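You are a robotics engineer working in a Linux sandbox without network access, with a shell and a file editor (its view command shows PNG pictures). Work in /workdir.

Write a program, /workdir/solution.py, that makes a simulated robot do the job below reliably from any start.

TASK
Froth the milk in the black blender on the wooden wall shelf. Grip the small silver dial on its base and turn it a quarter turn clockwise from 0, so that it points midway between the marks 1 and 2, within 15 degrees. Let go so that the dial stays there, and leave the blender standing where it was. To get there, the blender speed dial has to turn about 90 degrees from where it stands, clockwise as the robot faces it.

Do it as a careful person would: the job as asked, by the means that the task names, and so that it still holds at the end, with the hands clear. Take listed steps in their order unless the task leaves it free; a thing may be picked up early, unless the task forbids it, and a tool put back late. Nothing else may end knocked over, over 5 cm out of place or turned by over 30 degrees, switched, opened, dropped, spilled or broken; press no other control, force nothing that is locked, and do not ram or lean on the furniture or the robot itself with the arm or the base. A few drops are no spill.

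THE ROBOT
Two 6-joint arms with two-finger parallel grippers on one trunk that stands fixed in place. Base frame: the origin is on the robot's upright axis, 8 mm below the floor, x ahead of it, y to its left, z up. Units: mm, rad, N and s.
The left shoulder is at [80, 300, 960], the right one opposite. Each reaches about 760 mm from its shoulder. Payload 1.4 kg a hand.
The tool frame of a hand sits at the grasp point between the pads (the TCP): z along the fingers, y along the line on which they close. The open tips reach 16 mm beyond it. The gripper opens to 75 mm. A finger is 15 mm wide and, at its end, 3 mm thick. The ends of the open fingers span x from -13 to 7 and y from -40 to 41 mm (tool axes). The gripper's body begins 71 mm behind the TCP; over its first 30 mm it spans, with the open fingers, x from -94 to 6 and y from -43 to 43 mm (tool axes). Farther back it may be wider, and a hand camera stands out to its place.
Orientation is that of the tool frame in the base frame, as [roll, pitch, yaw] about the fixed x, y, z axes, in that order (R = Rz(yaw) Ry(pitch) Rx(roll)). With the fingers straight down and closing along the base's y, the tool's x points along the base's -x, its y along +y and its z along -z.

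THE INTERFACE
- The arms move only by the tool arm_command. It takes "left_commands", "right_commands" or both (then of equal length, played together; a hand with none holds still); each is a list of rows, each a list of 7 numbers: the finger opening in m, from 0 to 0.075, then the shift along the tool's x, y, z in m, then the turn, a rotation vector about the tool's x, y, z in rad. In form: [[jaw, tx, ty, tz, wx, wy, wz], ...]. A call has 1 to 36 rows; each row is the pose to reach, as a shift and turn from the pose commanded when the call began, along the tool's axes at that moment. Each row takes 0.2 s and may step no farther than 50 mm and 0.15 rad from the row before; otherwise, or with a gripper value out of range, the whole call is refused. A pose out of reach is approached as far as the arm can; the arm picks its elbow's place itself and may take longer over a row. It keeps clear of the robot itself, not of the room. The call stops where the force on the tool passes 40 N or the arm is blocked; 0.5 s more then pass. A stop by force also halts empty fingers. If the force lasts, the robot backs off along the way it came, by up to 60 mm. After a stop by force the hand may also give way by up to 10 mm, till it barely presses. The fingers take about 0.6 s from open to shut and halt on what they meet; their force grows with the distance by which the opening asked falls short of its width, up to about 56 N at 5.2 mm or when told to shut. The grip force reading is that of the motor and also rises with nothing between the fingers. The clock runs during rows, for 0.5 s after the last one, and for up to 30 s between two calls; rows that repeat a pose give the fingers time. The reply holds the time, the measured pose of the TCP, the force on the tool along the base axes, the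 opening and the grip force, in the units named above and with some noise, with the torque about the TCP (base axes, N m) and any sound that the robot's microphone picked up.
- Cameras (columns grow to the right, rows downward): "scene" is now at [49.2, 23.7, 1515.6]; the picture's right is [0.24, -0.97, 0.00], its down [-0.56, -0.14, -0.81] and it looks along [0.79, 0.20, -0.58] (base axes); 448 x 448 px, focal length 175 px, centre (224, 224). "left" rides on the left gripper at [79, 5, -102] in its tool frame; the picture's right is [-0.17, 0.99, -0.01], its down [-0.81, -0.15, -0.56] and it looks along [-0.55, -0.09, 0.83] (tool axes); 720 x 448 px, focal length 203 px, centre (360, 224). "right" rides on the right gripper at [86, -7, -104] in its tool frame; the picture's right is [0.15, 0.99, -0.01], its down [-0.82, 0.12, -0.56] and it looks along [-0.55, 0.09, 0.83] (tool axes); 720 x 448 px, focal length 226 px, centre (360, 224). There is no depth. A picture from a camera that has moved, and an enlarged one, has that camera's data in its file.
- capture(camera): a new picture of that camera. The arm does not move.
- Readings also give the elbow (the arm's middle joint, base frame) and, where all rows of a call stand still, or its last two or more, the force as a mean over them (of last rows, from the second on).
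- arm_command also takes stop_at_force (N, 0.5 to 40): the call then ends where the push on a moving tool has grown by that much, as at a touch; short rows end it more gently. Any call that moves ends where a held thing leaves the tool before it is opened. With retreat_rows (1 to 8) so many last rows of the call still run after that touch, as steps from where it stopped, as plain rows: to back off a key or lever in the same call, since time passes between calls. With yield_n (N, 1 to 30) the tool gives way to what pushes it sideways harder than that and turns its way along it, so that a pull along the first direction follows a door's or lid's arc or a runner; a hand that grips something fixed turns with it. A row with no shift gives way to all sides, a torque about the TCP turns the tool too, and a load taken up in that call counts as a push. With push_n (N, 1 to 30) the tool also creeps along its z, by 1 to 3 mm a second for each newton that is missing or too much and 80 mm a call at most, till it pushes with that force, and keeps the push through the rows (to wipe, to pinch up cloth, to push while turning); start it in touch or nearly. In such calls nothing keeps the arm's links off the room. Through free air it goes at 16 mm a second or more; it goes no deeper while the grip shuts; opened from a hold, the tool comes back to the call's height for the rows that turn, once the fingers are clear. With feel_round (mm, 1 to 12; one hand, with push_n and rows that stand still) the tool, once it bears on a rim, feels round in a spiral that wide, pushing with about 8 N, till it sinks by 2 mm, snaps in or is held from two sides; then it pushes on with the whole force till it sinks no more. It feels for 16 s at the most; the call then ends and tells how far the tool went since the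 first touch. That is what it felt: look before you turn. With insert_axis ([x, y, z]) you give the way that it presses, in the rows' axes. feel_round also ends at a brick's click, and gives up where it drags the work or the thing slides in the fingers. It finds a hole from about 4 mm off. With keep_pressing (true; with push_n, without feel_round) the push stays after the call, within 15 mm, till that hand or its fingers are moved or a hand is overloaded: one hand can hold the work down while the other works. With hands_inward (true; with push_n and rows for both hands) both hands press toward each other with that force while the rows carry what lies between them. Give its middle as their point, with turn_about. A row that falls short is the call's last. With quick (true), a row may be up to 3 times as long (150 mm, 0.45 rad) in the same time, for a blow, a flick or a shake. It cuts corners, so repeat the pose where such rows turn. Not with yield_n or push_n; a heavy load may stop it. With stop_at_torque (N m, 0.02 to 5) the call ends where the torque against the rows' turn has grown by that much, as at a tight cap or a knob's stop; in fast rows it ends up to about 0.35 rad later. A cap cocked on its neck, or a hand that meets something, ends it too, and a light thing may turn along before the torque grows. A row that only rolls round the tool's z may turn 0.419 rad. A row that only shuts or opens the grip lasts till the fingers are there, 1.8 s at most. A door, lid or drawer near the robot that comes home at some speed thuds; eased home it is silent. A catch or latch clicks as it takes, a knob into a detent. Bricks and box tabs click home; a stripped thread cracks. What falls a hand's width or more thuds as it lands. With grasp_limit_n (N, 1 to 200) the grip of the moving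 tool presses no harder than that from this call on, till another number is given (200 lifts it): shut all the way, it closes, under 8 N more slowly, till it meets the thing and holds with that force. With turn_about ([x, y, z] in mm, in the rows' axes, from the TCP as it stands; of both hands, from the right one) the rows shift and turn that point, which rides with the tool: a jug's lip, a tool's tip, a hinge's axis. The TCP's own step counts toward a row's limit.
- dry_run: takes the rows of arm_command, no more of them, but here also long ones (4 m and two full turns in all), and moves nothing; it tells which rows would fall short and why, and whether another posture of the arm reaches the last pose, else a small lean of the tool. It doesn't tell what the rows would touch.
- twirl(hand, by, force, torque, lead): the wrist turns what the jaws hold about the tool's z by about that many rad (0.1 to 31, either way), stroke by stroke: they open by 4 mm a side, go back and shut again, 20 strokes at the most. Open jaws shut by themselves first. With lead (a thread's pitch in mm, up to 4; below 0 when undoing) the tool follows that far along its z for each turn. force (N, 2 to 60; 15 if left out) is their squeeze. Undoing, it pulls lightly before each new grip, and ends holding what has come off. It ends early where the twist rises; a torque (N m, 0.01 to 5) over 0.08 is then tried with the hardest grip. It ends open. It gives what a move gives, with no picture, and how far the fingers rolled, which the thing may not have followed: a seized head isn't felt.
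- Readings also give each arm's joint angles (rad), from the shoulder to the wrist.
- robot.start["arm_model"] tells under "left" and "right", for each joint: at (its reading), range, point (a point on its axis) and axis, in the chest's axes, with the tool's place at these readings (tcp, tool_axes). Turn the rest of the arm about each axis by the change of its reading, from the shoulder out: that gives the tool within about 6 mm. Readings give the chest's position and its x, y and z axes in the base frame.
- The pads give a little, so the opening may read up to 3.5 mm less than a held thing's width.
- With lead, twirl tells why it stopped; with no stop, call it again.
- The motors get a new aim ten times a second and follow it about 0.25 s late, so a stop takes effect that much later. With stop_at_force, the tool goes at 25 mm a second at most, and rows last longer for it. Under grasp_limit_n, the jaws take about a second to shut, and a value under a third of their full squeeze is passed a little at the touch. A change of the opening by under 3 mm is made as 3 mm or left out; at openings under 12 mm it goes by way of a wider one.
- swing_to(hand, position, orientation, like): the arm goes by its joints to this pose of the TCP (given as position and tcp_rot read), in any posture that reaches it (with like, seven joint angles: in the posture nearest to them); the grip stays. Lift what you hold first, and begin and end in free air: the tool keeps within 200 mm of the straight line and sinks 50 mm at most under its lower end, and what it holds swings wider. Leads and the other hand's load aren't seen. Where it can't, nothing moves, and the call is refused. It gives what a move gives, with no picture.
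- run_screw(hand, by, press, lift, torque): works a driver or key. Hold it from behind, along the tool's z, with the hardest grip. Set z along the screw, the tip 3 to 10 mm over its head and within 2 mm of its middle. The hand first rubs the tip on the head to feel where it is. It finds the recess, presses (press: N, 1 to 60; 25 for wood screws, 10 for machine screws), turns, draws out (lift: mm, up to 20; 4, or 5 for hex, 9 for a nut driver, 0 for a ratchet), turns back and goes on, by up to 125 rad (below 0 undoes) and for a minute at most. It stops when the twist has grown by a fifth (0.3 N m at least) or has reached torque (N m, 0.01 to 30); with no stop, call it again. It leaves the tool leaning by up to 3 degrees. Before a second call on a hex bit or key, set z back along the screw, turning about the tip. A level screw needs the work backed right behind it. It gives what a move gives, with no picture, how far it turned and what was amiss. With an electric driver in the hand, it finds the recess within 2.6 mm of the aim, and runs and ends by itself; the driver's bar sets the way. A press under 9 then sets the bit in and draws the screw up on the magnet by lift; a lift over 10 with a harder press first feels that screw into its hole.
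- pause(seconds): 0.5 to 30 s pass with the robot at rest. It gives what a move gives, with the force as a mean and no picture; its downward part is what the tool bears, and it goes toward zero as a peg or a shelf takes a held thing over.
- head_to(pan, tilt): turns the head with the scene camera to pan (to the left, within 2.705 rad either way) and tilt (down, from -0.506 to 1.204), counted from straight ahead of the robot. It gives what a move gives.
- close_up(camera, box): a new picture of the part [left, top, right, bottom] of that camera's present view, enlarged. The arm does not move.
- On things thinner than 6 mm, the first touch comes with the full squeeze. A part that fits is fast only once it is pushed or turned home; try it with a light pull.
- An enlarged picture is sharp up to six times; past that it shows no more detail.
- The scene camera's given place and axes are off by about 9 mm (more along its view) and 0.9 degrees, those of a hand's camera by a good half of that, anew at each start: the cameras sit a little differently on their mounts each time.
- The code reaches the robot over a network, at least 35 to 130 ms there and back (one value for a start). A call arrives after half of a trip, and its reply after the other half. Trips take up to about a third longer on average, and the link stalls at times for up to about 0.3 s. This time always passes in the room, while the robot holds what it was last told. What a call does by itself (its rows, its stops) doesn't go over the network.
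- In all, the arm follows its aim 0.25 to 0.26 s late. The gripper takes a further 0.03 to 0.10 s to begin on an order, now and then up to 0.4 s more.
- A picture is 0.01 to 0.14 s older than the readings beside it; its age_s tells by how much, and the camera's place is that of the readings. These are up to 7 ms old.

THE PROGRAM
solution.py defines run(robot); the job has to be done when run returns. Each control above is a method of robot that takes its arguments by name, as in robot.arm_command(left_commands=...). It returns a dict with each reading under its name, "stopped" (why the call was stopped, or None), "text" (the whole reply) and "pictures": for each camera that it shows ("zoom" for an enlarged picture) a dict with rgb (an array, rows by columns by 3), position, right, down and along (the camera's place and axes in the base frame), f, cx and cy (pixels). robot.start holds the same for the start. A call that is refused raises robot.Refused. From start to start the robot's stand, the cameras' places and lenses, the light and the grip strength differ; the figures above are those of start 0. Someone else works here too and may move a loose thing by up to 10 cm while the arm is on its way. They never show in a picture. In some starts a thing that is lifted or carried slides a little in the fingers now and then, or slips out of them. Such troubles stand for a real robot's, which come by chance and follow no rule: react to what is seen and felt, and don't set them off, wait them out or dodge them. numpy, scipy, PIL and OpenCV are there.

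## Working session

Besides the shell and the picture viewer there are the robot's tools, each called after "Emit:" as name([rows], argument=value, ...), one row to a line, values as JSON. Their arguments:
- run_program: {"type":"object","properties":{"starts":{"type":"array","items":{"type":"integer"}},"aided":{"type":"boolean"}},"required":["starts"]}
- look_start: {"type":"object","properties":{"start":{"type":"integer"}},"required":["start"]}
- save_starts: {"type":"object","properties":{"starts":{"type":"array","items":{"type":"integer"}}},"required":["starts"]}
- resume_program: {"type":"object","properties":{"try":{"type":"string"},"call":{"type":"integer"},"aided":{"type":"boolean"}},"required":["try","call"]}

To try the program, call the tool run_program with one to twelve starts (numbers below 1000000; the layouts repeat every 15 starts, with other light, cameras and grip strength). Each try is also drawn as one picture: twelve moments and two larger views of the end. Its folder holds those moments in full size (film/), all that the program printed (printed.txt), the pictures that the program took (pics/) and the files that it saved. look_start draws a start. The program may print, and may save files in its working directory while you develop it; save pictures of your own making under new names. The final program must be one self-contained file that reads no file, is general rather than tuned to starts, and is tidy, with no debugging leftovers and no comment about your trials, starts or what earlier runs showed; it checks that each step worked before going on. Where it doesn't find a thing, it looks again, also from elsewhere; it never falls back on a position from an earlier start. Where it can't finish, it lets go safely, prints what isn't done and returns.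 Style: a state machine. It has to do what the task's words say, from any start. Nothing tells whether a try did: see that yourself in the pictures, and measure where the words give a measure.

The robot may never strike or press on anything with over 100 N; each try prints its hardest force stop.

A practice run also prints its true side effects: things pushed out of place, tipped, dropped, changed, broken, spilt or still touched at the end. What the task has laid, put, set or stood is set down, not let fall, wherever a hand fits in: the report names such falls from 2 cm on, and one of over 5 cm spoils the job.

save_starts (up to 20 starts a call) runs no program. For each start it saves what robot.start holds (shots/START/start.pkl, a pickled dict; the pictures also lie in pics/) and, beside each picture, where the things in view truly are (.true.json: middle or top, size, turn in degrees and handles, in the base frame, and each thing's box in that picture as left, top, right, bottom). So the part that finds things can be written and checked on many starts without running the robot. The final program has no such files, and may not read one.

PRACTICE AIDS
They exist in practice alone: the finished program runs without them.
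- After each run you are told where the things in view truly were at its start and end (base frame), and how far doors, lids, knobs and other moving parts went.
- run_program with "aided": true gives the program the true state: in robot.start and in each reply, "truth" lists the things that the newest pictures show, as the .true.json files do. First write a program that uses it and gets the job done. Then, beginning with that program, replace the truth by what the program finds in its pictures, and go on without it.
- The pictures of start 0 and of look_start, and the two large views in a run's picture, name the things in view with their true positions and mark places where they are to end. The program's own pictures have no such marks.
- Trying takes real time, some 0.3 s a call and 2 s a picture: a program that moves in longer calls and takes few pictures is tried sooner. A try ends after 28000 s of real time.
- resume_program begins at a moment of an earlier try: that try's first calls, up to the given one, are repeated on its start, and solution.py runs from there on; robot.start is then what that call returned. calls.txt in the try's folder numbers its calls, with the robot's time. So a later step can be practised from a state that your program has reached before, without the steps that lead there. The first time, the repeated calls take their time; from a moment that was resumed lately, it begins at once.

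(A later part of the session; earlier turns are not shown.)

Emit:
run_program(starts=[1500,2701,3902,5103,6304,7505,8706,9907,11108,12309,13511,14713])

```text
start 1500: the program ran to its end; ended at 52 s after 34 calls; force stops 0; side effects: none; picture: runs/013_start1500/film.png
truly, at the start (base frame, mm): blender speed dial middle [562.0, 168.0, 1222.0], turned to 0.0 degrees (shut 0.0, open 120.0); air fryer timer dial middle [414.0, -263.0, 958.0], turned to 0.0 degrees (shut 0.0, open 270.0); air fryer temperature dial middle [403.0, -174.0, 958.0], turned to 0.0 degrees (shut 0.0, open 270.0); air fryer basket middle [460.0, -212.0, 829.0], slid to 0.0 (shut 0.0, open 125.0); air fryer middle [522.0, -204.0, 884.0], turned -83.0 degrees; black chocolate jug middle [573.0, 331.0, 1197.0], turned -145.0 degrees; checked cloth middle [449.0, -10.0, 688.0], its own corners [[434.0, 36.0, 634.0], [434.0, -57.0, 630.0], [470.0, -54.0, 634.0], [475.0, 43.0, 632.0]], 27% lying open; steel tray middle [629.0, -191.0, 749.0], turned -83.0 degrees; tall steel cup middle [605.0, 5.0, 762.0], turned 7.0 degrees; air fryer plug middle [774.0, 83.0, 928.0], turned -83.0 degrees; blender middle [654.0, 179.0, 1213.0], turned -83.0 degrees; right sink door middle [415.0, 539.0, 525.0], turned to 0.0 degrees (shut 0.0, open 54.0); kettle switch middle [642.0, -284.0, 1176.0], turned to 0.0 degrees (shut 0.0, open 14.0)
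truly, at the end (base frame, mm): blender speed dial middle [561.0, 168.0, 1222.0], turned to 89.9 degrees (shut 0.0, open 120.0); air fryer timer dial middle [414.0, -263.0, 958.0], turned to 0.0 degrees (shut 0.0, open 270.0); air fryer temperature dial middle [403.0, -174.0, 958.0], turned to 0.0 degrees (shut 0.0, open 270.0); air fryer basket middle [460.0, -212.0, 829.0], slid to 0.0 (shut 0.0, open 125.0); air fryer middle [522.0, -204.0, 884.0], turned -83.0 degrees; blender middle [654.0, 179.0, 1213.0], turned -83.0 degrees; black chocolate jug middle [573.0, 331.0, 1197.0], turned -145.0 degrees; blender jug middle [656.0, 154.0, 1391.0], turned -83.0 degrees; cream measuring jug middle [632.0, -46.0, 1180.0], turned -118.0 degrees; steel tray middle [629.0, -191.0, 749.0], turned -83.0 degrees; checked cloth middle [449.0, -10.0, 688.0], its own corners [[434.0, 36.0, 634.0], [434.0, -57.0, 630.0], [470.0, -54.0, 634.0], [475.0, 43.0, 632.0]], 27% lying open; blender lid middle [653.0, 179.0, 1500.0], turned -83.0 degrees; kettle switch middle [642.0, -284.0, 1176.0], turned to 0.0 degrees (shut 0.0, open 14.0); tall steel cup middle [605.0, 5.0, 762.0], turned 7.0 degrees
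truly, parts that move: blender speed dial turns from 0 (shut) to 120 (open) degrees: 0 at the start, 0 to 89.9 on the way, 89.9 at the end; air fryer timer dial turns from 0 (shut) to 270 (open) degrees: 0 at the start, 0 to 0 on the way, 0 at the end; air fryer temperature dial turns from 0 (shut) to 270 (open) degrees: 0 at the start, 0 to 0 on the way, 0 at the end; air fryer basket slides from 0 (shut) to 125 (open) mm: 0 at the start, 0 to 0 on the way, 0 at the end; right sink door turns from 0 (shut) to 54 (open) degrees: 0 at the start, 0 to 0 on the way, 0 at the end; kettle switch turns from 0 (shut) to 14 (open) degrees: 0 at the start, 0 to 0 on the way, 0 at the end; kettle lid turns from 0 (shut) to 82 (open) degrees: -0 at the start, -0 to -0 on the way, -0 at the end
Done: the dial stays 90 degrees clockwise from 0.

start 2701: the program ran to its end; ended at 54 s after 38 calls; force stops 0; side effects: none; picture: runs/013_start2701/film.png
truly, at the start (base frame, mm): blender speed dial middle [589.0, 190.0, 1216.0], turned to 0.0 degrees (shut 0.0, open 120.0); air fryer timer dial middle [420.0, -233.0, 952.0], turned to 0.0 degrees (shut 0.0, open 270.0); air fryer temperature dial middle [414.0, -143.0, 952.0], turned to 0.0 degrees (shut 0.0, open 270.0); air fryer basket middle [469.0, -185.0, 823.0], slid to 0.0 (shut 0.0, open 125.0); air fryer middle [531.0, -180.0, 878.0], turned -86.0 degrees; checked cloth middle [468.0, 18.0, 682.0], its own corners [[455.0, 64.0, 628.0], [450.0, -29.0, 624.0], [486.0, -27.0, 628.0], [496.0, 70.0, 626.0]], 27% lying open; black chocolate jug middle [608.0, 376.0, 1189.0], turned 167.0 degrees; steel tray middle [638.0, -173.0, 743.0], turned -86.0 degrees; tall steel cup middle [624.0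, 25.0, 756.0], turned 4.0 degrees; blender middle [682.0, 196.0, 1207.0], turned -86.0 degrees; air fryer plug middle [797.0, 94.0, 922.0], turned -86.0 degrees; kettle switch middle [647.0, -265.0, 1170.0], turned to 0.0 degrees (shut 0.0, open 14.0)
truly, at the end (base frame, mm): blender speed dial middle [589.0, 190.0, 1216.0], turned to 89.4 degrees (shut 0.0, open 120.0); air fryer timer dial middle [420.0, -233.0, 952.0], turned to 0.0 degrees (shut 0.0, open 270.0); air fryer temperature dial middle [414.0, -143.0, 952.0], turned to 0.0 degrees (shut 0.0, open 270.0); air fryer basket middle [469.0, -185.0, 823.0], slid to 0.0 (shut 0.0, open 125.0); air fryer middle [531.0, -180.0, 878.0], turned -86.0 degrees; blender middle [682.0, 196.0, 1207.0], turned -86.0 degrees; black chocolate jug middle [608.0, 376.0, 1189.0], turned 167.0 degrees; blender jug middle [683.0, 171.0, 1385.0], turned -86.0 degrees; cream measuring jug middle [636.0, -5.0, 1176.0], turned -156.0 degrees; blender lid middle [681.0, 196.0, 1494.0], turned -86.0 degrees; steel tray middle [638.0, -173.0, 743.0], turned -86.0 degrees; checked cloth middle [468.0, 18.0, 682.0], its own corners [[455.0, 64.0, 628.0], [450.0, -29.0, 624.0], [486.0, -27.0, 628.0], [496.0, 70.0, 626.0]], 27% lying open; kettle switch middle [647.0, -265.0, 1170.0], turned to 0.0 degrees (shut 0.0, open 14.0)
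truly, parts that move: blender speed dial turns from 0 (shut) to 120 (open) degrees: 0 at the start, 0 to 89.4 on the way, 89.4 at the end; air fryer timer dial turns from 0 (shut) to 270 (open) degrees: 0 at the start, 0 to 0 on the way, 0 at the end; air fryer temperature dial turns from 0 (shut) to 270 (open) degrees: 0 at the start, 0 to 0 on the way, 0 at the end; air fryer basket slides from 0 (shut) to 125 (open) mm: 0 at the start, 0 to 0 on the way, 0 at the end; kettle switch turns from 0 (shut) to 14 (open) degrees: 0 at the start, 0 to 0 on the way, 0 at the end; kettle lid turns from 0 (shut) to 82 (open) degrees: -0 at the start, -0 to -0 on the way, -0 at the end
Done: the dial stays 89 degrees clockwise from 0.

start 3902: the program ran to its end; ended at 53 s after 34 calls; force stops 0; side effects: none; picture: runs/013_start3902/film.png
truly, at the start (base frame, mm): blender speed dial middle [633.0, 148.0, 1215.0], turned to 0.0 degrees (shut 0.0, open 120.0); air fryer timer dial middle [459.0, -273.0, 950.0], turned to 0.0 degrees (shut 0.0, open 270.0); air fryer temperature dial middle [454.0, -183.0, 950.0], turned to 0.0 degrees (shut 0.0, open 270.0); air fryer basket middle [508.0, -225.0, 821.0], slid to 0.0 (shut 0.0, open 125.0); air fryer middle [570.0, -221.0, 877.0], turned -87.0 degrees; black chocolate jug middle [638.0, 316.0, 1189.0], turned 162.0 degrees; checked cloth middle [510.0, -23.0, 681.0], its own corners [[497.0, 24.0, 627.0], [491.0, -69.0, 622.0], [527.0, -67.0, 626.0], [538.0, 29.0, 624.0]], 27% lying open; steel tray middle [678.0, -215.0, 741.0], turned -87.0 degrees; tall steel cup middle [666.0, -17.0, 753.0], turned 3.0 degrees; right sink door middle [509.0, 527.0, 517.0], turned to 0.0 degrees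 (shut 0.0, open 54.0)
truly, at the end (base frame, mm): blender speed dial middle [632.0, 148.0, 1215.0], turned to 89.6 degrees (shut 0.0, open 120.0); air fryer timer dial middle [459.0, -273.0, 950.0], turned to 0.0 degrees (shut 0.0, open 270.0); air fryer temperature dial middle [454.0, -183.0, 950.0], turned to 0.0 degrees (shut 0.0, open 270.0); air fryer basket middle [508.0, -225.0, 821.0], slid to 0.0 (shut 0.0, open 125.0); black chocolate jug middle [638.0, 316.0, 1189.0], turned 162.0 degrees; blender middle [725.0, 154.0, 1206.0], turned -87.0 degrees; air fryer middle [570.0, -221.0, 877.0], turned -87.0 degrees; blender jug middle [726.0, 129.0, 1383.0], turned -87.0 degrees; cream measuring jug middle [731.0, -56.0, 1173.0], turned -148.0 degrees; blender lid middle [724.0, 154.0, 1493.0], turned -87.0 degrees; checked cloth middle [510.0, -23.0, 681.0], its own corners [[497.0, 24.0, 627.0], [491.0, -69.0, 622.0], [527.0, -67.0, 626.0], [538.0, 29.0, 624.0]], 27% lying open; steel tray middle [678.0, -215.0, 741.0], turned -87.0 degrees
truly, parts that move: blender speed dial turns from 0 (shut) to 120 (open) degrees: 0 at the start, 0 to 89.6 on the way, 89.6 at the end; air fryer timer dial turns from 0 (shut) to 270 (open) degrees: 0 at the start, 0 to 0 on the way, 0 at the end; air fryer temperature dial turns from 0 (shut) to 270 (open) degrees: 0 at the start, 0 to 0 on the way, 0 at the end; air fryer basket slides from 0 (shut) to 125 (open) mm: 0 at the start, 0 to 0 on the way, 0 at the end; right sink door turns from 0 (shut) to 54 (open) degrees: 0 at the start, 0 to 0 on the way, 0 at the end; kettle lid turns from 0 (shut) to 82 (open) degrees: -0 at the start, -0 to -0 on the way, -0 at the end
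Done: the dial stays 89 degrees clockwise from 0.

start 5103: the program ran to its end; ended at 52 s after 34 calls; force stops 0; side effects: none; picture: runs/013_start5103/film.png
truly, at the start (base frame, mm): blender speed dial middle [559.0, 165.0, 1205.0], turned to 0.0 degrees (shut 0.0, open 120.0); air fryer timer dial middle [360.0, -244.0, 941.0], turned to 0.0 degrees (shut 0.0, open 270.0); air fryer basket middle [412.0, -200.0, 812.0], slid to 0.0 (shut 0.0, open 125.0); air fryer middle [474.0, -200.0, 867.0], turned -90.0 degrees; air fryer temperature dial middle [360.0, -154.0, 941.0], turned to 0.0 degrees (shut 0.0, open 270.0); steel tray middle [582.0, -200.0, 732.0], turned -90.0 degrees; black chocolate jug middle [602.0, 326.0, 1173.0], turned -170.0 degrees; kettle switch middle [584.0, -293.0, 1159.0], turned to 0.0 degrees (shut 0.0, open 14.0); checked cloth middle [426.0, 2.0, 671.0], its own corners [[416.0, 50.0, 617.0], [405.0, -43.0, 613.0], [441.0, -43.0, 617.0], [458.0, 52.0, 615.0]], 27% lying open; tall steel cup middle [582.0, -2.0, 737.0], turned 0.0 degrees; kettle base middle [656.0, -208.0, 1132.0], turned -70.0 degrees; blender middle [652.0, 165.0, 1196.0], turned -90.0 degrees; quilted pot holder middle [741.0, -454.0, 695.0], turned 0.0 degrees; kettle base cord middle [723.0, -361.0, 1135.0]; air fryer plug middle [760.0, 55.0, 911.0], turned -90.0 degrees
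truly, at the end (base frame, mm): blender speed dial middle [559.0, 165.0, 1205.0], turned to 89.9 degrees (shut 0.0, open 120.0); air fryer timer dial middle [360.0, -244.0, 941.0], turned to 0.0 degrees (shut 0.0, open 270.0); air fryer basket middle [412.0, -200.0, 812.0], slid to 0.0 (shut 0.0, open 125.0); air fryer middle [474.0, -200.0, 867.0], turned -90.0 degrees; air fryer temperature dial middle [360.0, -154.0, 941.0], turned to 0.0 degrees (shut 0.0, open 270.0); blender middle [652.0, 165.0, 1196.0], turned -90.0 degrees; black chocolate jug middle [602.0, 326.0, 1173.0], turned -170.0 degrees; blender jug middle [651.0, 140.0, 1374.0], turned -90.0 degrees; steel tray middle [582.0, -200.0, 732.0], turned -90.0 degrees; cream measuring jug middle [619.0, -45.0, 1164.0], turned -159.0 degrees; kettle switch middle [584.0, -293.0, 1159.0], turned to 0.0 degrees (shut 0.0, open 14.0); blender lid middle [651.0, 165.0, 1484.0], turned -90.0 degrees; blender plug middle [760.0, 115.0, 1211.0], turned -90.0 degrees; sunflower oil bottle middle [608.0, -374.0, 1247.0], turned -25.0 degrees; kettle base middle [656.0, -208.0, 1132.0], turned -70.0 degrees; quilted pot holder middle [741.0, -454.0, 695.0], turned 0.0 degrees
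truly, parts that move: blender speed dial turns from 0 (shut) to 120 (open) degrees: 0 at the start, 0 to 89.9 on the way, 89.9 at the end; air fryer timer dial turns from 0 (shut) to 270 (open) degrees: 0 at the start, 0 to 0 on the way, 0 at the end; air fryer basket slides from 0 (shut) to 125 (open) mm: 0 at the start, 0 to 0 on the way, 0 at the end; air fryer temperature dial turns from 0 (shut) to 270 (open) degrees: 0 at the start, 0 to 0 on the way, 0 at the end; kettle switch turns from 0 (shut) to 14 (open) degrees: 0 at the start, 0 to 0 on the way, 0 at the end; kettle lid turns from 0 (shut) to 82 (open) degrees: -0 at the start, -0 to -0 on the way, -0 at the end
Done: the dial stays 90 degrees clockwise from 0.

start 6304: the program ran to its end; ended at 52 s after 36 calls; force stops 0; side effects: none; picture: runs/013_start6304/film.png
truly, at the start (base frame, mm): blender speed dial middle [607.0, 201.0, 1221.0], turned to 0.0 degrees (shut 0.0, open 120.0); air fryer timer dial middle [450.0, -227.0, 956.0], turned to 0.0 degrees (shut 0.0, open 270.0); air fryer temperature dial middle [441.0, -138.0, 956.0], turned to 0.0 degrees (shut 0.0, open 270.0); air fryer basket middle [497.0, -177.0, 827.0], slid to 0.0 (shut 0.0, open 125.0); air fryer middle [560.0, -171.0, 883.0], turned -84.0 degrees; checked cloth middle [491.0, 25.0, 686.0], its own corners [[477.0, 71.0, 632.0], [474.0, -22.0, 628.0], [510.0, -19.0, 632.0], [517.0, 78.0, 630.0]], 27% lying open; tall steel cup middle [647.0, 37.0, 754.0], turned 6.0 degrees; steel tray middle [667.0, -160.0, 747.0], turned -84.0 degrees; black chocolate jug middle [683.0, 373.0, 1192.0], turned -157.0 degrees
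truly, at the end (base frame, mm): blender speed dial middle [607.0, 201.0, 1221.0], turned to 89.4 degrees (shut 0.0, open 120.0); air fryer timer dial middle [450.0, -227.0, 956.0], turned to 0.0 degrees (shut 0.0, open 270.0); air fryer temperature dial middle [441.0, -138.0, 956.0], turned to 0.0 degrees (shut 0.0, open 270.0); air fryer basket middle [497.0, -177.0, 827.0], slid to 0.0 (shut 0.0, open 125.0); blender middle [699.0, 210.0, 1212.0], turned -84.0 degrees; air fryer middle [560.0, -171.0, 883.0], turned -84.0 degrees; cream measuring jug middle [645.0, 7.0, 1178.0], turned -148.0 degrees; blender jug middle [701.0, 185.0, 1389.0], turned -84.0 degrees; black chocolate jug middle [683.0, 373.0, 1192.0], turned -157.0 degrees; blender lid middle [698.0, 210.0, 1499.0], turned -84.0 degrees; steel tray middle [667.0, -160.0, 747.0], turned -84.0 degrees; checked cloth middle [491.0, 25.0, 686.0], its own corners [[477.0, 71.0, 632.0], [474.0, -22.0, 628.0], [510.0, -19.0, 632.0], [517.0, 78.0, 630.0]], 27% lying open
truly, parts that move: blender speed dial turns from 0 (shut) to 120 (open) degrees: 0 at the start, 0 to 89.4 on the way, 89.4 at the end; air fryer timer dial turns from 0 (shut) to 270 (open) degrees: 0 at the start, 0 to 0 on the way, 0 at the end; air fryer temperature dial turns from 0 (shut) to 270 (open) degrees: 0 at the start, 0 to 0 on the way, 0 at the end; air fryer basket slides from 0 (shut) to 125 (open) mm: 0 at the start, 0 to 0 on the way, 0 at the end; kettle lid turns from 0 (shut) to 82 (open) degrees: -0 at the start, -0 to -0 on the way, -0 at the end
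Done: the dial stays 89 degrees clockwise from 0.

start 7505: the program ran to its end; ended at 50 s after 34 calls; force stops 0; side effects: none; picture: runs/013_start7505/film.png
truly, at the start (base frame, mm): blender speed dial middle [544.0, 181.0, 1209.0], turned to 0.0 degrees (shut 0.0, open 120.0); air fryer timer dial middle [359.0, -235.0, 944.0], turned to 0.0 degrees (shut 0.0, open 270.0); air fryer basket middle [409.0, -188.0, 815.0], slid to 0.0 (shut 0.0, open 125.0); air fryer middle [471.0, -186.0, 871.0], turned -88.0 degrees; air fryer temperature dial middle [356.0, -145.0, 944.0], turned to 0.0 degrees (shut 0.0, open 270.0); black chocolate jug middle [551.0, 346.0, 1181.0], turned 172.0 degrees; steel tray middle [579.0, -183.0, 735.0], turned -88.0 degrees; checked cloth middle [416.0, 14.0, 675.0], its own corners [[405.0, 61.0, 621.0], [397.0, -32.0, 616.0], [433.0, -31.0, 620.0], [446.0, 65.0, 618.0]], 27% lying open; tall steel cup middle [573.0, 15.0, 741.0], turned 2.0 degrees; kettle switch middle [584.0, -276.0, 1162.0], turned to 0.0 degrees (shut 0.0, open 14.0); blender middle [637.0, 184.0, 1200.0], turned -88.0 degrees; sunflower oil bottle middle [594.0, -342.0, 1241.0], turned -92.0 degrees; air fryer plug middle [748.0, 78.0, 914.0], turned -88.0 degrees; quilted pot holder middle [747.0, -431.0, 698.0], turned 2.0 degrees; kettle base middle [653.0, -189.0, 1136.0], turned -68.0 degrees; kettle base cord middle [725.0, -339.0, 1139.0]
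truly, at the end (base frame, mm): blender speed dial middle [544.0, 181.0, 1209.0], turned to 89.7 degrees (shut 0.0, open 120.0); air fryer timer dial middle [359.0, -235.0, 944.0], turned to 0.0 degrees (shut 0.0, open 270.0); air fryer basket middle [409.0, -188.0, 815.0], slid to 0.0 (shut 0.0, open 125.0); air fryer middle [471.0, -186.0, 871.0], turned -88.0 degrees; black chocolate jug middle [551.0, 346.0, 1181.0], turned 172.0 degrees; air fryer temperature dial middle [356.0, -145.0, 944.0], turned to 0.0 degrees (shut 0.0, open 270.0); blender middle [637.0, 184.0, 1200.0], turned -88.0 degrees; blender jug middle [637.0, 159.0, 1377.0], turned -88.0 degrees; cream measuring jug middle [574.0, -43.0, 1168.0], turned -138.0 degrees; steel tray middle [579.0, -183.0, 735.0], turned -88.0 degrees; kettle switch middle [584.0, -276.0, 1162.0], turned to 0.0 degrees (shut 0.0, open 14.0); blender lid middle [636.0, 184.0, 1487.0], turned -88.0 degrees; blender plug middle [746.0, 138.0, 1214.0], turned -88.0 degrees; sunflower oil bottle middle [594.0, -342.0, 1241.0], turned -92.0 degrees; quilted pot holder middle [747.0, -431.0, 698.0], turned 2.0 degrees; kettle base middle [653.0, -189.0, 1136.0], turned -68.0 degrees
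truly, parts that move: blender speed dial turns from 0 (shut) to 120 (open) degrees: 0 at the start, 0 to 89.7 on the way, 89.7 at the end; air fryer timer dial turns from 0 (shut) to 270 (open) degrees: 0 at the start, 0 to 0 on the way, 0 at the end; air fryer basket slides from 0 (shut) to 125 (open) mm: 0 at the start, 0 to 0 on the way, 0 at the end; air fryer temperature dial turns from 0 (shut) to 270 (open) degrees: 0 at the start, 0 to 0 on the way, 0 at the end; kettle switch turns from 0 (shut) to 14 (open) degrees: 0 at the start, 0 to 0 on the way, 0 at the end
Done: the dial stays 89 degrees clockwise from 0.

start 8706: the program ran to its end; ended at 51 s after 34 calls; force stops 0; side effects: none; picture: runs/013_start8706/film.png
truly, at the start (base frame, mm): blender speed dial middle [590.0, 138.0, 1208.0], turned to 0.0 degrees (shut 0.0, open 120.0); air fryer temperature dial middle [405.0, -190.0, 943.0], turned to 0.0 degrees (shut 0.0, open 270.0); air fryer basket middle [458.0, -232.0, 814.0], slid to 0.0 (shut 0.0, open 125.0); air fryer middle [521.0, -230.0, 870.0], turned -88.0 degrees; checked cloth middle [464.0, -30.0, 673.0], its own corners [[452.0, 17.0, 619.0], [445.0, -76.0, 615.0], [480.0, -75.0, 619.0], [493.0, 21.0, 617.0]], 27% lying open; steel tray middle [628.0, -225.0, 734.0], turned -88.0 degrees; black chocolate jug middle [648.0, 299.0, 1182.0], turned -134.0 degrees; tall steel cup middle [620.0, -27.0, 739.0], turned 2.0 degrees; kettle switch middle [634.0, -318.0, 1161.0], turned to 0.0 degrees (shut 0.0, open 14.0); right sink door middle [474.0, 520.0, 510.0], turned to 0.0 degrees (shut 0.0, open 54.0)
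truly, at the end (base frame, mm): blender speed dial middle [590.0, 138.0, 1208.0], turned to 89.5 degrees (shut 0.0, open 120.0); air fryer temperature dial middle [405.0, -190.0, 943.0], turned to 0.0 degrees (shut 0.0, open 270.0); air fryer basket middle [458.0, -232.0, 814.0], slid to 0.0 (shut 0.0, open 125.0); air fryer middle [521.0, -230.0, 870.0], turned -88.0 degrees; blender middle [683.0, 142.0, 1199.0], turned -88.0 degrees; black chocolate jug middle [648.0, 299.0, 1182.0], turned -134.0 degrees; blender jug middle [683.0, 117.0, 1376.0], turned -88.0 degrees; cream measuring jug middle [628.0, -74.0, 1172.0], turned -141.0 degrees; checked cloth middle [464.0, -30.0, 673.0], its own corners [[452.0, 17.0, 619.0], [445.0, -76.0, 615.0], [480.0, -75.0, 619.0], [493.0, 21.0, 617.0]], 27% lying open; steel tray middle [628.0, -225.0, 734.0], turned -88.0 degrees; blender lid middle [682.0, 142.0, 1486.0], turned -88.0 degrees; tall steel cup middle [620.0, -27.0, 739.0], turned 2.0 degrees; kettle switch middle [634.0, -318.0, 1161.0], turned to 0.0 degrees (shut 0.0, open 14.0)
truly, parts that move: blender speed dial turns from 0 (shut) to 120 (open) degrees: 0 at the start, 0 to 89.5 on the way, 89.5 at the end; air fryer temperature dial turns from 0 (shut) to 270 (open) degrees: 0 at the start, 0 to 0 on the way, 0 at the end; air fryer basket slides from 0 (shut) to 125 (open) mm: 0 at the start, 0 to 0 on the way, 0 at the end; kettle switch turns from 0 (shut) to 14 (open) degrees: 0 at the start, 0 to 0 on the way, 0 at the end; right sink door turns from 0 (shut) to 54 (open) degrees: 0 at the start, 0 to 0 on the way, 0 at the end; kettle lid turns from 0 (shut) to 82 (open) degrees: -0 at the start, -0 to -0 on the way, -0 at the end
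Done: the dial stays 89 degrees clockwise from 0.

start 9907: the program ran to its end; ended at 48 s after 34 calls; force stops 0; side effects: none; picture: runs/013_start9907/film.png
truly, at the start (base frame, mm): blender speed dial middle [607.0, 158.0, 1215.0], turned to 0.0 degrees (shut 0.0, open 120.0); air fryer timer dial middle [428.0, -261.0, 951.0], turned to 0.0 degrees (shut 0.0, open 270.0); air fryer temperature dial middle [424.0, -171.0, 951.0], turned to 0.0 degrees (shut 0.0, open 270.0); air fryer basket middle [477.0, -214.0, 822.0], slid to 0.0 (shut 0.0, open 125.0); air fryer middle [540.0, -211.0, 877.0], turned -87.0 degrees; checked cloth middle [482.0, -12.0, 681.0], its own corners [[470.0, 35.0, 627.0], [463.0, -58.0, 623.0], [499.0, -56.0, 626.0], [511.0, 40.0, 624.0]], 27% lying open; steel tray middle [647.0, -206.0, 741.0], turned -87.0 degrees; black chocolate jug middle [660.0, 344.0, 1188.0], turned 153.0 degrees; tall steel cup middle [638.0, -8.0, 750.0], turned 3.0 degrees; right sink door middle [488.0, 538.0, 518.0], turned to 0.0 degrees (shut 0.0, open 54.0)
truly, at the end (base frame, mm): blender speed dial middle [607.0, 158.0, 1215.0], turned to 90.0 degrees (shut 0.0, open 120.0); air fryer timer dial middle [428.0, -261.0, 951.0], turned to 0.0 degrees (shut 0.0, open 270.0); air fryer temperature dial middle [424.0, -171.0, 951.0], turned to 0.0 degrees (shut 0.0, open 270.0); air fryer basket middle [477.0, -214.0, 822.0], slid to 0.0 (shut 0.0, open 125.0); air fryer middle [540.0, -211.0, 877.0], turned -87.0 degrees; blender middle [699.0, 162.0, 1206.0], turned -87.0 degrees; cream measuring jug middle [639.0, -49.0, 1178.0], turned -153.0 degrees; blender jug middle [700.0, 137.0, 1384.0], turned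 -87.0 degrees; black chocolate jug middle [660.0, 344.0, 1188.0], turned 153.0 degrees; blender lid middle [699.0, 162.0, 1493.0], turned -87.0 degrees; steel tray middle [647.0, -206.0, 741.0], turned -87.0 degrees; checked cloth middle [482.0, -12.0, 681.0], its own corners [[470.0, 35.0, 627.0], [463.0, -58.0, 623.0], [499.0, -56.0, 626.0], [511.0, 40.0, 624.0]], 27% lying open
truly, parts that move: blender speed dial turns from 0 (shut) to 120 (open) degrees: 0 at the start, 0 to 90 on the way, 90 at the end; air fryer timer dial turns from 0 (shut) to 270 (open) degrees: 0 at the start, 0 to 0 on the way, 0 at the end; air fryer temperature dial turns from 0 (shut) to 270 (open) degrees: 0 at the start, 0 to 0 on the way, 0 at the end; air fryer basket slides from 0 (shut) to 125 (open) mm: 0 at the start, 0 to 0 on the way, 0 at the end; right sink door turns from 0 (shut) to 54 (open) degrees: 0 at the start, 0 to 0 on the way, 0 at the end; kettle lid turns from 0 (shut) to 82 (open) degrees: -0 at the start, -0 to -0 on the way, -0 at the end
Done: the dial stays 90 degrees clockwise from 0.

start 11108: the program ran to its end; ended at 52 s after 34 calls; force stops 0; side effects: none; picture: runs/013_start11108/film.png
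truly, at the start (base frame, mm): blender speed dial middle [597.0, 135.0, 1210.0], turned to 0.0 degrees (shut 0.0, open 120.0); air fryer timer dial middle [396.0, -274.0, 945.0], turned to 0.0 degrees (shut 0.0, open 270.0); air fryer basket middle [448.0, -229.0, 817.0], slid to 0.0 (shut 0.0, open 125.0); air fryer temperature dial middle [396.0, -184.0, 945.0], turned to 0.0 degrees (shut 0.0, open 270.0); air fryer middle [510.0, -229.0, 872.0], turned -90.0 degrees; black chocolate jug middle [623.0, 290.0, 1184.0], turned -140.0 degrees; steel tray middle [618.0, -230.0, 736.0], turned -90.0 degrees; checked cloth middle [463.0, -27.0, 676.0], its own corners [[454.0, 20.0, 622.0], [442.0, -72.0, 618.0], [477.0, -73.0, 621.0], [495.0, 22.0, 619.0]], 27% lying open; tall steel cup middle [619.0, -32.0, 749.0], turned 0.0 degrees; kettle switch middle [619.0, -323.0, 1163.0], turned to 0.0 degrees (shut 0.0, open 14.0); right sink door middle [499.0, 521.0, 512.0], turned to 0.0 degrees (shut 0.0, open 54.0)
truly, at the end (base frame, mm): blender speed dial middle [597.0, 135.0, 1210.0], turned to 89.7 degrees (shut 0.0, open 120.0); air fryer timer dial middle [396.0, -274.0, 945.0], turned to 0.0 degrees (shut 0.0, open 270.0); air fryer basket middle [448.0, -229.0, 817.0], slid to 0.0 (shut 0.0, open 125.0); air fryer temperature dial middle [396.0, -184.0, 945.0], turned to 0.0 degrees (shut 0.0, open 270.0); black chocolate jug middle [623.0, 290.0, 1184.0], turned -140.0 degrees; air fryer middle [510.0, -229.0, 872.0], turned -90.0 degrees; blender middle [690.0, 134.0, 1201.0], turned -90.0 degrees; blender jug middle [689.0, 109.0, 1378.0], turned -90.0 degrees; cream measuring jug middle [645.0, -55.0, 1174.0], turned 158.0 degrees; blender lid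 middle [689.0, 134.0, 1488.0], turned -90.0 degrees; steel tray middle [618.0, -230.0, 736.0], turned -90.0 degrees; kettle switch middle [619.0, -323.0, 1163.0], turned to 0.0 degrees (shut 0.0, open 14.0); checked cloth middle [463.0, -27.0, 676.0], its own corners [[454.0, 20.0, 622.0], [442.0, -72.0, 618.0], [477.0, -73.0, 621.0], [495.0, 22.0, 619.0]], 27% lying open
truly, parts that move: blender speed dial turns from 0 (shut) to 120 (open) degrees: 0 at the start, 0 to 89.7 on the way, 89.7 at the end; air fryer timer dial turns from 0 (shut) to 270 (open) degrees: 0 at the start, 0 to 0 on the way, 0 at the end; air fryer basket slides from 0 (shut) to 125 (open) mm: 0 at the start, 0 to 0 on the way, 0 at the end; air fryer temperature dial turns from 0 (shut) to 270 (open) degrees: 0 at the start, 0 to 0 on the way, 0 at the end; kettle switch turns from 0 (shut) to 14 (open) degrees: 0 at the start, 0 to 0 on the way, 0 at the end; right sink door turns from 0 (shut) to 54 (open) degrees: 0 at the start, 0 to 0 on the way, 0 at the end; kettle lid turns from 0 (shut) to 82 (open) degrees: -0 at the start, -0 to -0 on the way, -0 at the end
Done: the dial stays 89 degrees clockwise from 0.

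start 12309: the program ran to its end; ended at 51 s after 35 calls; force stops 0; side effects: none; picture: runs/013_start12309/film.png
truly, at the start (base frame, mm): blender speed dial middle [633.0, 128.0, 1214.0], turned to 0.0 degrees (shut 0.0, open 120.0); air fryer timer dial middle [388.0, -256.0, 950.0], turned to 0.0 degrees (shut 0.0, open 270.0); air fryer basket middle [445.0, -217.0, 821.0], slid to 0.0 (shut 0.0, open 125.0); air fryer temperature dial middle [398.0, -166.0, 950.0], turned to 0.0 degrees (shut 0.0, open 270.0); air fryer middle [507.0, -224.0, 876.0], turned -97.0 degrees; steel tray middle [614.0, -237.0, 741.0], turned -97.0 degrees; checked cloth middle [482.0, -18.0, 680.0], its own corners [[478.0, 30.0, 626.0], [456.0, -61.0, 622.0], [491.0, -65.0, 626.0], [519.0, 28.0, 624.0]], 27% lying open; black chocolate jug middle [660.0, 281.0, 1186.0], turned -169.0 degrees; kettle switch middle [605.0, -330.0, 1168.0], turned to 0.0 degrees (shut 0.0, open 14.0); tall steel cup middle [637.0, -40.0, 754.0], turned -7.0 degrees
truly, at the end (base frame, mm): blender speed dial middle [633.0, 128.0, 1214.0], turned to 89.1 degrees (shut 0.0, open 120.0); air fryer timer dial middle [388.0, -256.0, 950.0], turned to 0.0 degrees (shut 0.0, open 270.0); air fryer basket middle [445.0, -217.0, 821.0], slid to 0.0 (shut 0.0, open 125.0); air fryer temperature dial middle [398.0, -166.0, 950.0], turned to 0.0 degrees (shut 0.0, open 270.0); black chocolate jug middle [660.0, 281.0, 1186.0], turned -169.0 degrees; air fryer middle [507.0, -224.0, 876.0], turned -97.0 degrees; blender middle [725.0, 117.0, 1205.0], turned -97.0 degrees; blender jug middle [722.0, 92.0, 1383.0], turned -97.0 degrees; cream measuring jug middle [631.0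, -88.0, 1178.0], turned -166.0 degrees; blender lid middle [725.0, 117.0, 1493.0], turned -97.0 degrees; steel tray middle [614.0, -237.0, 741.0], turned -97.0 degrees; kettle switch middle [605.0, -330.0, 1168.0], turned to 0.0 degrees (shut 0.0, open 14.0)
truly, parts that move: blender speed dial turns from 0 (shut) to 120 (open) degrees: 0 at the start, 0 to 89.1 on the way, 89.1 at the end; air fryer timer dial turns from 0 (shut) to 270 (open) degrees: 0 at the start, 0 to 0 on the way, 0 at the end; air fryer basket slides from 0 (shut) to 125 (open) mm: 0 at the start, 0 to 0 on the way, 0 at the end; air fryer temperature dial turns from 0 (shut) to 270 (open) degrees: 0 at the start, 0 to 0 on the way, 0 at the end; kettle switch turns from 0 (shut) to 14 (open) degrees: 0 at the start, 0 to 0 on the way, 0 at the end; kettle lid turns from 0 (shut) to 82 (open) degrees: -0 at the start, -0 to -0 on the way, -0 at the end
Done: the dial stays 89 degrees clockwise from 0.

start 13511: the program ran to its end; ended at 52 s after 34 calls; force stops 0; side effects: none; picture: runs/013_start13511/film.png
truly, at the start (base frame, mm): blender speed dial middle [636.0, 103.0, 1220.0], turned to 0.0 degrees (shut 0.0, open 120.0); air fryer timer dial middle [440.0, -309.0, 955.0], turned to 0.0 degrees (shut 0.0, open 270.0); air fryer temperature dial middle [439.0, -219.0, 955.0], turned to 0.0 degrees (shut 0.0, open 270.0); air fryer basket middle [491.0, -263.0, 826.0], slid to 0.0 (shut 0.0, open 125.0); air fryer middle [554.0, -263.0, 882.0], turned -90.0 degrees; checked cloth middle [504.0, -62.0, 685.0], its own corners [[494.0, -14.0, 631.0], [483.0, -107.0, 627.0], [519.0, -107.0, 631.0], [535.0, -11.0, 629.0]], 27% lying open; steel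 tray middle [662.0, -262.0, 746.0], turned -90.0 degrees; black chocolate jug middle [647.0, 277.0, 1192.0], turned 146.0 degrees; right sink door middle [533.0, 488.0, 522.0], turned to 0.0 degrees (shut 0.0, open 54.0); sponge middle [538.0, 717.0, 919.0]; tall steel cup middle [660.0, -64.0, 753.0], turned 0.0 degrees
truly, at the end (base frame, mm): blender speed dial middle [636.0, 103.0, 1220.0], turned to 89.1 degrees (shut 0.0, open 120.0); air fryer timer dial middle [440.0, -309.0, 955.0], turned to 0.0 degrees (shut 0.0, open 270.0); air fryer temperature dial middle [439.0, -219.0, 955.0], turned to 0.0 degrees (shut 0.0, open 270.0); air fryer basket middle [491.0, -263.0, 826.0], slid to 0.0 (shut 0.0, open 125.0); air fryer middle [554.0, -263.0, 882.0], turned -90.0 degrees; black chocolate jug middle [647.0, 277.0, 1192.0], turned 146.0 degrees; blender middle [728.0, 103.0, 1211.0], turned -90.0 degrees; cream measuring jug middle [662.0, -86.0, 1177.0], turned -163.0 degrees; blender jug middle [728.0, 78.0, 1388.0], turned -90.0 degrees; checked cloth middle [504.0, -62.0, 685.0], its own corners [[494.0, -14.0, 631.0], [483.0, -107.0, 627.0], [519.0, -107.0, 631.0], [535.0, -11.0, 629.0]], 27% lying open; blender lid middle [728.0, 103.0, 1498.0], turned -90.0 degrees; steel tray middle [662.0, -262.0, 746.0], turned -90.0 degrees; tall steel cup middle [660.0, -64.0, 753.0], turned 0.0 degrees
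truly, parts that move: blender speed dial turns from 0 (shut) to 120 (open) degrees: 0 at the start, 0 to 89.1 on the way, 89.1 at the end; air fryer timer dial turns from 0 (shut) to 270 (open) degrees: 0 at the start, 0 to 0 on the way, 0 at the end; air fryer temperature dial turns from 0 (shut) to 270 (open) degrees: 0 at the start, 0 to 0 on the way, 0 at the end; air fryer basket slides from 0 (shut) to 125 (open) mm: 0 at the start, 0 to 0 on the way, 0 at the end; right sink door turns from 0 (shut) to 54 (open) degrees: 0 at the start, 0 to 0 on the way, 0 at the end; kettle lid turns from 0 (shut) to 82 (open) degrees: -0 at the start, -0 to -0 on the way, -0 at the end
Done: the dial stays 89 degrees clockwise from 0.

start 14713: the program ran to its end; ended at 52 s after 34 calls; force stops 0; side effects: none; picture: runs/013_start14713/film.png
truly, at the start (base frame, mm): blender speed dial middle [641.0, 98.0, 1224.0], turned to 0.0 degrees (shut 0.0, open 120.0); air fryer timer dial middle [445.0, -313.0, 960.0], turned to 0.0 degrees (shut 0.0, open 270.0); air fryer temperature dial middle [444.0, -223.0, 960.0], turned to 0.0 degrees (shut 0.0, open 270.0); air fryer basket middle [496.0, -268.0, 831.0], slid to 0.0 (shut 0.0, open 125.0); air fryer middle [559.0, -267.0, 886.0], turned -90.0 degrees; checked cloth middle [509.0, -66.0, 690.0], its own corners [[499.0, -18.0, 636.0], [488.0, -111.0, 632.0], [524.0, -111.0, 636.0], [540.0, -16.0, 634.0]], 27% lying open; steel tray middle [667.0, -267.0, 750.0], turned -90.0 degrees; black chocolate jug middle [662.0, 275.0, 1195.0], turned -177.0 degrees; right sink door middle [538.0, 483.0, 527.0], turned to 0.0 degrees (shut 0.0, open 54.0); tall steel cup middle [665.0, -69.0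, 761.0], turned 0.0 degrees
truly, at the end (base frame, mm): blender speed dial middle [641.0, 98.0, 1224.0], turned to 90.2 degrees (shut 0.0, open 120.0); air fryer timer dial middle [445.0, -313.0, 960.0], turned to 0.0 degrees (shut 0.0, open 270.0); air fryer temperature dial middle [444.0, -223.0, 960.0], turned to 0.0 degrees (shut 0.0, open 270.0); air fryer basket middle [496.0, -268.0, 831.0], slid to 0.0 (shut 0.0, open 125.0); air fryer middle [559.0, -267.0, 886.0], turned -90.0 degrees; blender middle [734.0, 99.0, 1215.0], turned -90.0 degrees; black chocolate jug middle [662.0, 275.0, 1195.0], turned -177.0 degrees; blender jug middle [733.0, 74.0, 1393.0], turned -90.0 degrees; cream measuring jug middle [692.0, -102.0, 1183.0], turned -162.0 degrees; checked cloth middle [509.0, -66.0, 690.0], its own corners [[499.0, -18.0, 636.0], [488.0, -111.0, 632.0], [524.0, -111.0, 636.0], [540.0, -16.0, 634.0]], 27% lying open; blender lid middle [733.0, 99.0, 1502.0], turned -90.0 degrees; steel tray middle [667.0, -267.0, 750.0], turned -90.0 degrees; tall steel cup middle [665.0, -69.0, 761.0], turned 0.0 degrees
truly, parts that move: blender speed dial turns from 0 (shut) to 120 (open) degrees: 0 at the start, 0 to 90.2 on the way, 90.2 at the end; air fryer timer dial turns from 0 (shut) to 270 (open) degrees: 0 at the start, 0 to 0 on the way, 0 at the end; air fryer temperature dial turns from 0 (shut) to 270 (open) degrees: 0 at the start, 0 to 0 on the way, 0 at the end; air fryer basket slides from 0 (shut) to 125 (open) mm: 0 at the start, 0 to 0 on the way, 0 at the end; right sink door turns from 0 (shut) to 54 (open) degrees: 0 at the start, 0 to 0 on the way, 0 at the end; kettle lid turns from 0 (shut) to 82 (open) degrees: -0 at the start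, -0 to -0 on the way, -0 at the end
Done: the dial stays 90 degrees clockwise from 0.
```

```bash
cd /workdir; awk '{printf "%s ", $4}' runs/013_start12309/calls.txt; echo; ls runs/013_start12309/pics | tr '\n' ' '; python3 - <<'EOF'
import glob,numpy as np,cv2
ims=[]
for d in sorted(glob.glob('runs/013*')):
    p=sorted(q for q in glob.glob(d+'/pics/*') if q.endswith(('png','jpg')))[-1]
    im=cv2.resize(cv2.rotate(cv2.imread(p),cv2.ROTATE_180),(300,187),interpolation=cv2.INTER_AREA); cv2.putText(im,d[9:],(4,14),0,.45,(0,255,0),1); ims.append(im)
cv2.imwrite('pics/c.png',np.vstack([np.hstack(ims[i:i+4]) for i in range(0,12,4)]))
EOF
```

```text
head_to capture close_up close_up arm_command arm_command arm_command close_up arm_command close_up arm_command close_up dry_run arm_command close_up arm_command close_up arm_command close_up arm_command close_up arm_command close_up arm_command close_up arm_command arm_command arm_command arm_command arm_command close_up arm_command close_up arm_command arm_command 
000_left.json 000_left.png 000_right.json 000_right.png 000_scene.json 000_scene.png 002_scene.json 002_scene.png 003_zoom.json 003_zoom.png 004_zoom.json 004_zoom.png 009_zoom.json 009_zoom.png 011_zoom.json 011_zoom.png 014_zoom.json 014_zoom.png 017_zoom.json 017_zoom.png 019_zoom.json 019_zoom.png 022_zoom.json 022_zoom.png 024_zoom.json 024_zoom.png 026_zoom.json 026_zoom.png 028_zoom.json 028_zoom.png 037_zoom.json 037_zoom.png 039_zoom.json 039_zoom.png 
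```

View /workdir/pics/c.png

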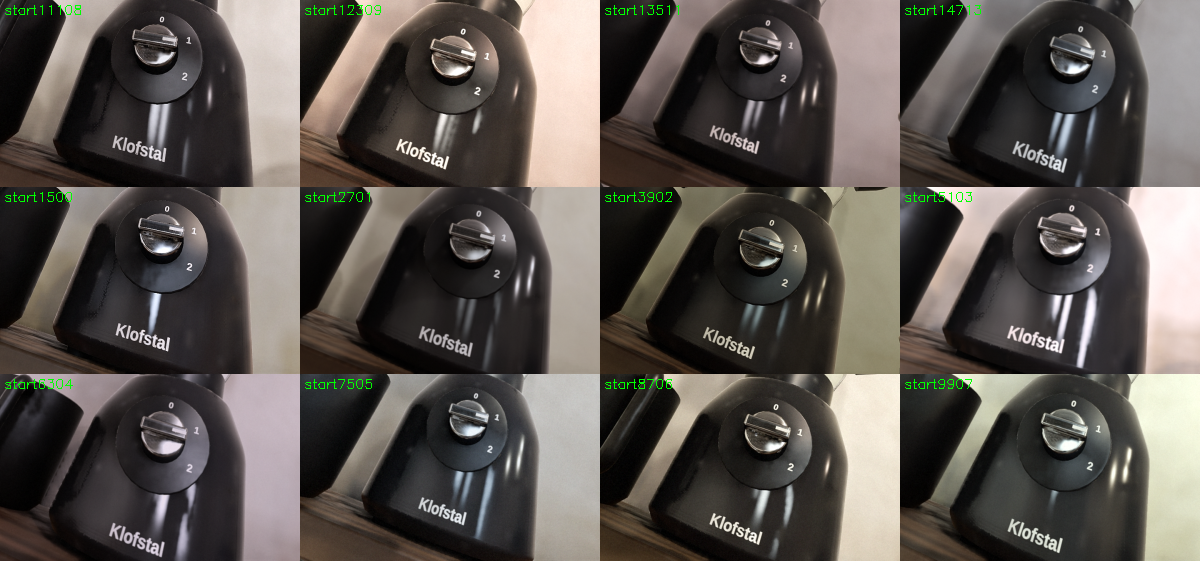

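Emit:
run_program(starts=[30010,45012,60014])

```text
start 30010: the program ran to its end; ended at 52 s after 34 calls; force stops 0; side effects: none; picture: runs/014_start30010/film.png
truly, at the start (base frame, mm): blender speed dial middle [591.0, 149.0, 1213.0], turned to 0.0 degrees (shut 0.0, open 120.0); air fryer timer dial middle [404.0, -267.0, 949.0], turned to 0.0 degrees (shut 0.0, open 270.0); air fryer basket middle [455.0, -220.0, 820.0], slid to 0.0 (shut 0.0, open 125.0); air fryer temperature dial middle [402.0, -177.0, 949.0], turned to 0.0 degrees (shut 0.0, open 270.0); air fryer middle [518.0, -219.0, 875.0], turned -88.0 degrees; steel tray middle [625.0, -215.0, 740.0], turned -88.0 degrees; checked cloth middle [463.0, -18.0, 679.0], its own corners [[452.0, 29.0, 625.0], [443.0, -64.0, 621.0], [479.0, -63.0, 625.0], [493.0, 32.0, 623.0]], 27% lying open; kettle switch middle [630.0, -309.0, 1167.0], turned to 0.0 degrees (shut 0.0, open 14.0); black chocolate jug middle [666.0, 308.0, 1186.0], turned -142.0 degrees; tall steel cup middle [619.0, -18.0, 753.0], turned 2.0 degrees; right sink door middle [479.0, 531.0, 516.0], turned to 0.0 degrees (shut 0.0, open 54.0); kettle base middle [699.0, -221.0, 1140.0], turned -68.0 degrees; blender middle [684.0, 151.0, 1204.0], turned -88.0 degrees
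truly, at the end (base frame, mm): blender speed dial middle [591.0, 149.0, 1213.0], turned to 89.6 degrees (shut 0.0, open 120.0); air fryer timer dial middle [404.0, -267.0, 949.0], turned to 0.0 degrees (shut 0.0, open 270.0); air fryer basket middle [455.0, -220.0, 820.0], slid to 0.0 (shut 0.0, open 125.0); air fryer temperature dial middle [402.0, -177.0, 949.0], turned to 0.0 degrees (shut 0.0, open 270.0); air fryer middle [518.0, -219.0, 875.0], turned -88.0 degrees; blender middle [684.0, 151.0, 1204.0], turned -88.0 degrees; blender jug middle [684.0, 126.0, 1382.0], turned -88.0 degrees; black chocolate jug middle [666.0, 308.0, 1186.0], turned -142.0 degrees; cream measuring jug middle [649.0, -51.0, 1173.0], turned -168.0 degrees; steel tray middle [625.0, -215.0, 740.0], turned -88.0 degrees; blender lid middle [683.0, 151.0, 1491.0], turned -88.0 degrees; kettle switch middle [630.0, -309.0, 1167.0], turned to 0.0 degrees (shut 0.0, open 14.0); sunflower oil bottle middle [618.0, -423.0, 1262.0], turned -47.0 degrees; checked cloth middle [463.0, -18.0, 679.0], its own corners [[452.0, 29.0, 625.0], [443.0, -64.0, 621.0], [479.0, -63.0, 625.0], [493.0, 32.0, 623.0]], 27% lying open; kettle base middle [699.0, -221.0, 1140.0], turned -68.0 degrees
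truly, parts that move: blender speed dial turns from 0 (shut) to 120 (open) degrees: 0 at the start, 0 to 89.6 on the way, 89.6 at the end; air fryer timer dial turns from 0 (shut) to 270 (open) degrees: 0 at the start, 0 to 0 on the way, 0 at the end; air fryer basket slides from 0 (shut) to 125 (open) mm: 0 at the start, 0 to 0 on the way, 0 at the end; air fryer temperature dial turns from 0 (shut) to 270 (open) degrees: 0 at the start, 0 to 0 on the way, 0 at the end; kettle switch turns from 0 (shut) to 14 (open) degrees: 0 at the start, 0 to 0 on the way, 0 at the end; right sink door turns from 0 (shut) to 54 (open) degrees: 0 at the start, 0 to 0 on the way, 0 at the end; kettle lid turns from 0 (shut) to 82 (open) degrees: -0 at the start, -0 to -0 on the way, -0 at the end
Done: the dial stays 89 degrees clockwise from 0.

start 45012: the program ran to its end; ended at 52 s after 34 calls; force stops 0; side effects: none; picture: runs/014_start45012/film.png
truly, at the start (base frame, mm): blender speed dial middle [603.0, 187.0, 1219.0], turned to 0.0 degrees (shut 0.0, open 120.0); air fryer timer dial middle [439.0, -238.0, 954.0], turned to 0.0 degrees (shut 0.0, open 270.0); air fryer temperature dial middle [432.0, -148.0, 954.0], turned to 0.0 degrees (shut 0.0, open 270.0); air fryer basket middle [487.0, -189.0, 826.0], slid to 0.0 (shut 0.0, open 125.0); air fryer middle [549.0, -184.0, 881.0], turned -85.0 degrees; checked cloth middle [484.0, 13.0, 685.0], its own corners [[471.0, 60.0, 631.0], [467.0, -33.0, 627.0], [503.0, -31.0, 630.0], [511.0, 66.0, 628.0]], 27% lying open; black chocolate jug middle [617.0, 373.0, 1193.0], turned 159.0 degrees; tall steel cup middle [640.0, 23.0, 749.0], turned 5.0 degrees; steel tray middle [657.0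, -175.0, 745.0], turned -85.0 degrees
truly, at the end (base frame, mm): blender speed dial middle [603.0, 187.0, 1219.0], turned to 88.9 degrees (shut 0.0, open 120.0); air fryer timer dial middle [439.0, -238.0, 954.0], turned to 0.0 degrees (shut 0.0, open 270.0); air fryer temperature dial middle [432.0, -148.0, 954.0], turned to 0.0 degrees (shut 0.0, open 270.0); air fryer basket middle [487.0, -189.0, 826.0], slid to 0.0 (shut 0.0, open 125.0); blender middle [695.0, 194.0, 1210.0], turned -85.0 degrees; air fryer middle [549.0, -184.0, 881.0], turned -85.0 degrees; black chocolate jug middle [617.0, 373.0, 1193.0], turned 159.0 degrees; blender jug middle [697.0, 169.0, 1387.0], turned -85.0 degrees; cream measuring jug middle [661.0, -13.0, 1179.0], turned -156.0 degrees; blender lid middle [695.0, 194.0, 1497.0], turned -85.0 degrees; steel tray middle [657.0, -175.0, 745.0], turned -85.0 degrees; checked cloth middle [484.0, 13.0, 685.0], its own corners [[471.0, 60.0, 631.0], [467.0, -33.0, 627.0], [503.0, -31.0, 630.0], [511.0, 66.0, 628.0]], 27% lying open
truly, parts that move: blender speed dial turns from 0 (shut) to 120 (open) degrees: 0 at the start, 0 to 88.9 on the way, 88.9 at the end; air fryer timer dial turns from 0 (shut) to 270 (open) degrees: 0 at the start, 0 to 0 on the way, 0 at the end; air fryer temperature dial turns from 0 (shut) to 270 (open) degrees: 0 at the start, 0 to 0 on the way, 0 at the end; air fryer basket slides from 0 (shut) to 125 (open) mm: 0 at the start, 0 to 0 on the way, 0 at the end; kettle lid turns from 0 (shut) to 82 (open) degrees: -0 at the start, -0 to -0 on the way, -0 at the end
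Done: the dial stays 88 degrees clockwise from 0.

start 60014: the program ran to its end; ended at 52 s after 34 calls; force stops 0; side effects: none; picture: runs/014_start60014/film.png
truly, at the start (base frame, mm): blender speed dial middle [594.0, 200.0, 1206.0], turned to 0.0 degrees (shut 0.0, open 120.0); air fryer timer dial middle [438.0, -229.0, 941.0], turned to 0.0 degrees (shut 0.0, open 270.0); air fryer temperature dial middle [428.0, -139.0, 941.0], turned to 0.0 degrees (shut 0.0, open 270.0); air fryer basket middle [484.0, -179.0, 812.0], slid to 0.0 (shut 0.0, open 125.0); air fryer middle [547.0, -172.0, 868.0], turned -84.0 degrees; checked cloth middle [478.0, 24.0, 671.0], its own corners [[463.0, 70.0, 617.0], [461.0, -23.0, 613.0], [497.0, -20.0, 617.0], [504.0, 76.0, 615.0]], 27% lying open; tall steel cup middle [634.0, 36.0, 736.0], turned 6.0 degrees; steel tray middle [654.0, -161.0, 732.0], turned -84.0 degrees; black chocolate jug middle [672.0, 394.0, 1180.0], turned 161.0 degrees; blender middle [686.0, 209.0, 1197.0], turned -84.0 degrees; air fryer plug middle [804.0, 111.0, 911.0], turned -84.0 degrees
truly, at the end (base frame, mm): blender speed dial middle [593.0, 200.0, 1206.0], turned to 90.3 degrees (shut 0.0, open 120.0); air fryer timer dial middle [438.0, -229.0, 941.0], turned to 0.0 degrees (shut 0.0, open 270.0); air fryer temperature dial middle [428.0, -139.0, 941.0], turned to 0.0 degrees (shut 0.0, open 270.0); air fryer basket middle [484.0, -179.0, 812.0], slid to 0.0 (shut 0.0, open 125.0); blender middle [686.0, 209.0, 1197.0], turned -84.0 degrees; air fryer middle [547.0, -172.0, 868.0], turned -84.0 degrees; cream measuring jug middle [632.0, 14.0, 1165.0], turned -150.0 degrees; blender jug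 middle [688.0, 184.0, 1374.0], turned -84.0 degrees; black chocolate jug middle [672.0, 394.0, 1180.0], turned 161.0 degrees; blender lid middle [685.0, 209.0, 1484.0], turned -84.0 degrees; steel tray middle [654.0, -161.0, 732.0], turned -84.0 degrees; checked cloth middle [478.0, 24.0, 671.0], its own corners [[463.0, 70.0, 617.0], [461.0, -23.0, 613.0], [497.0, -20.0, 617.0], [504.0, 76.0, 615.0]], 27% lying open
truly, parts that move: blender speed dial turns from 0 (shut) to 120 (open) degrees: 0 at the start, 0 to 90.3 on the way, 90.3 at the end; air fryer timer dial turns from 0 (shut) to 270 (open) degrees: 0 at the start, 0 to 0 on the way, 0 at the end; air fryer temperature dial turns from 0 (shut) to 270 (open) degrees: 0 at the start, 0 to 0 on the way, 0 at the end; air fryer basket slides from 0 (shut) to 125 (open) mm: 0 at the start, 0 to 0 on the way, 0 at the end; kettle lid turns from 0 (shut) to 82 (open) degrees: -0 at the start, -0 to -0 on the way, -0 at the end
Done: the dial stays 90 degrees clockwise from 0.
```

```bash
cd /workdir; md5sum solution.py runs/013_start1500/solution.py
```

```text
bad8434eef60a71653880fa723aa73fd  solution.py
bad8434eef60a71653880fa723aa73fd  runs/013_start1500/solution.py
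```

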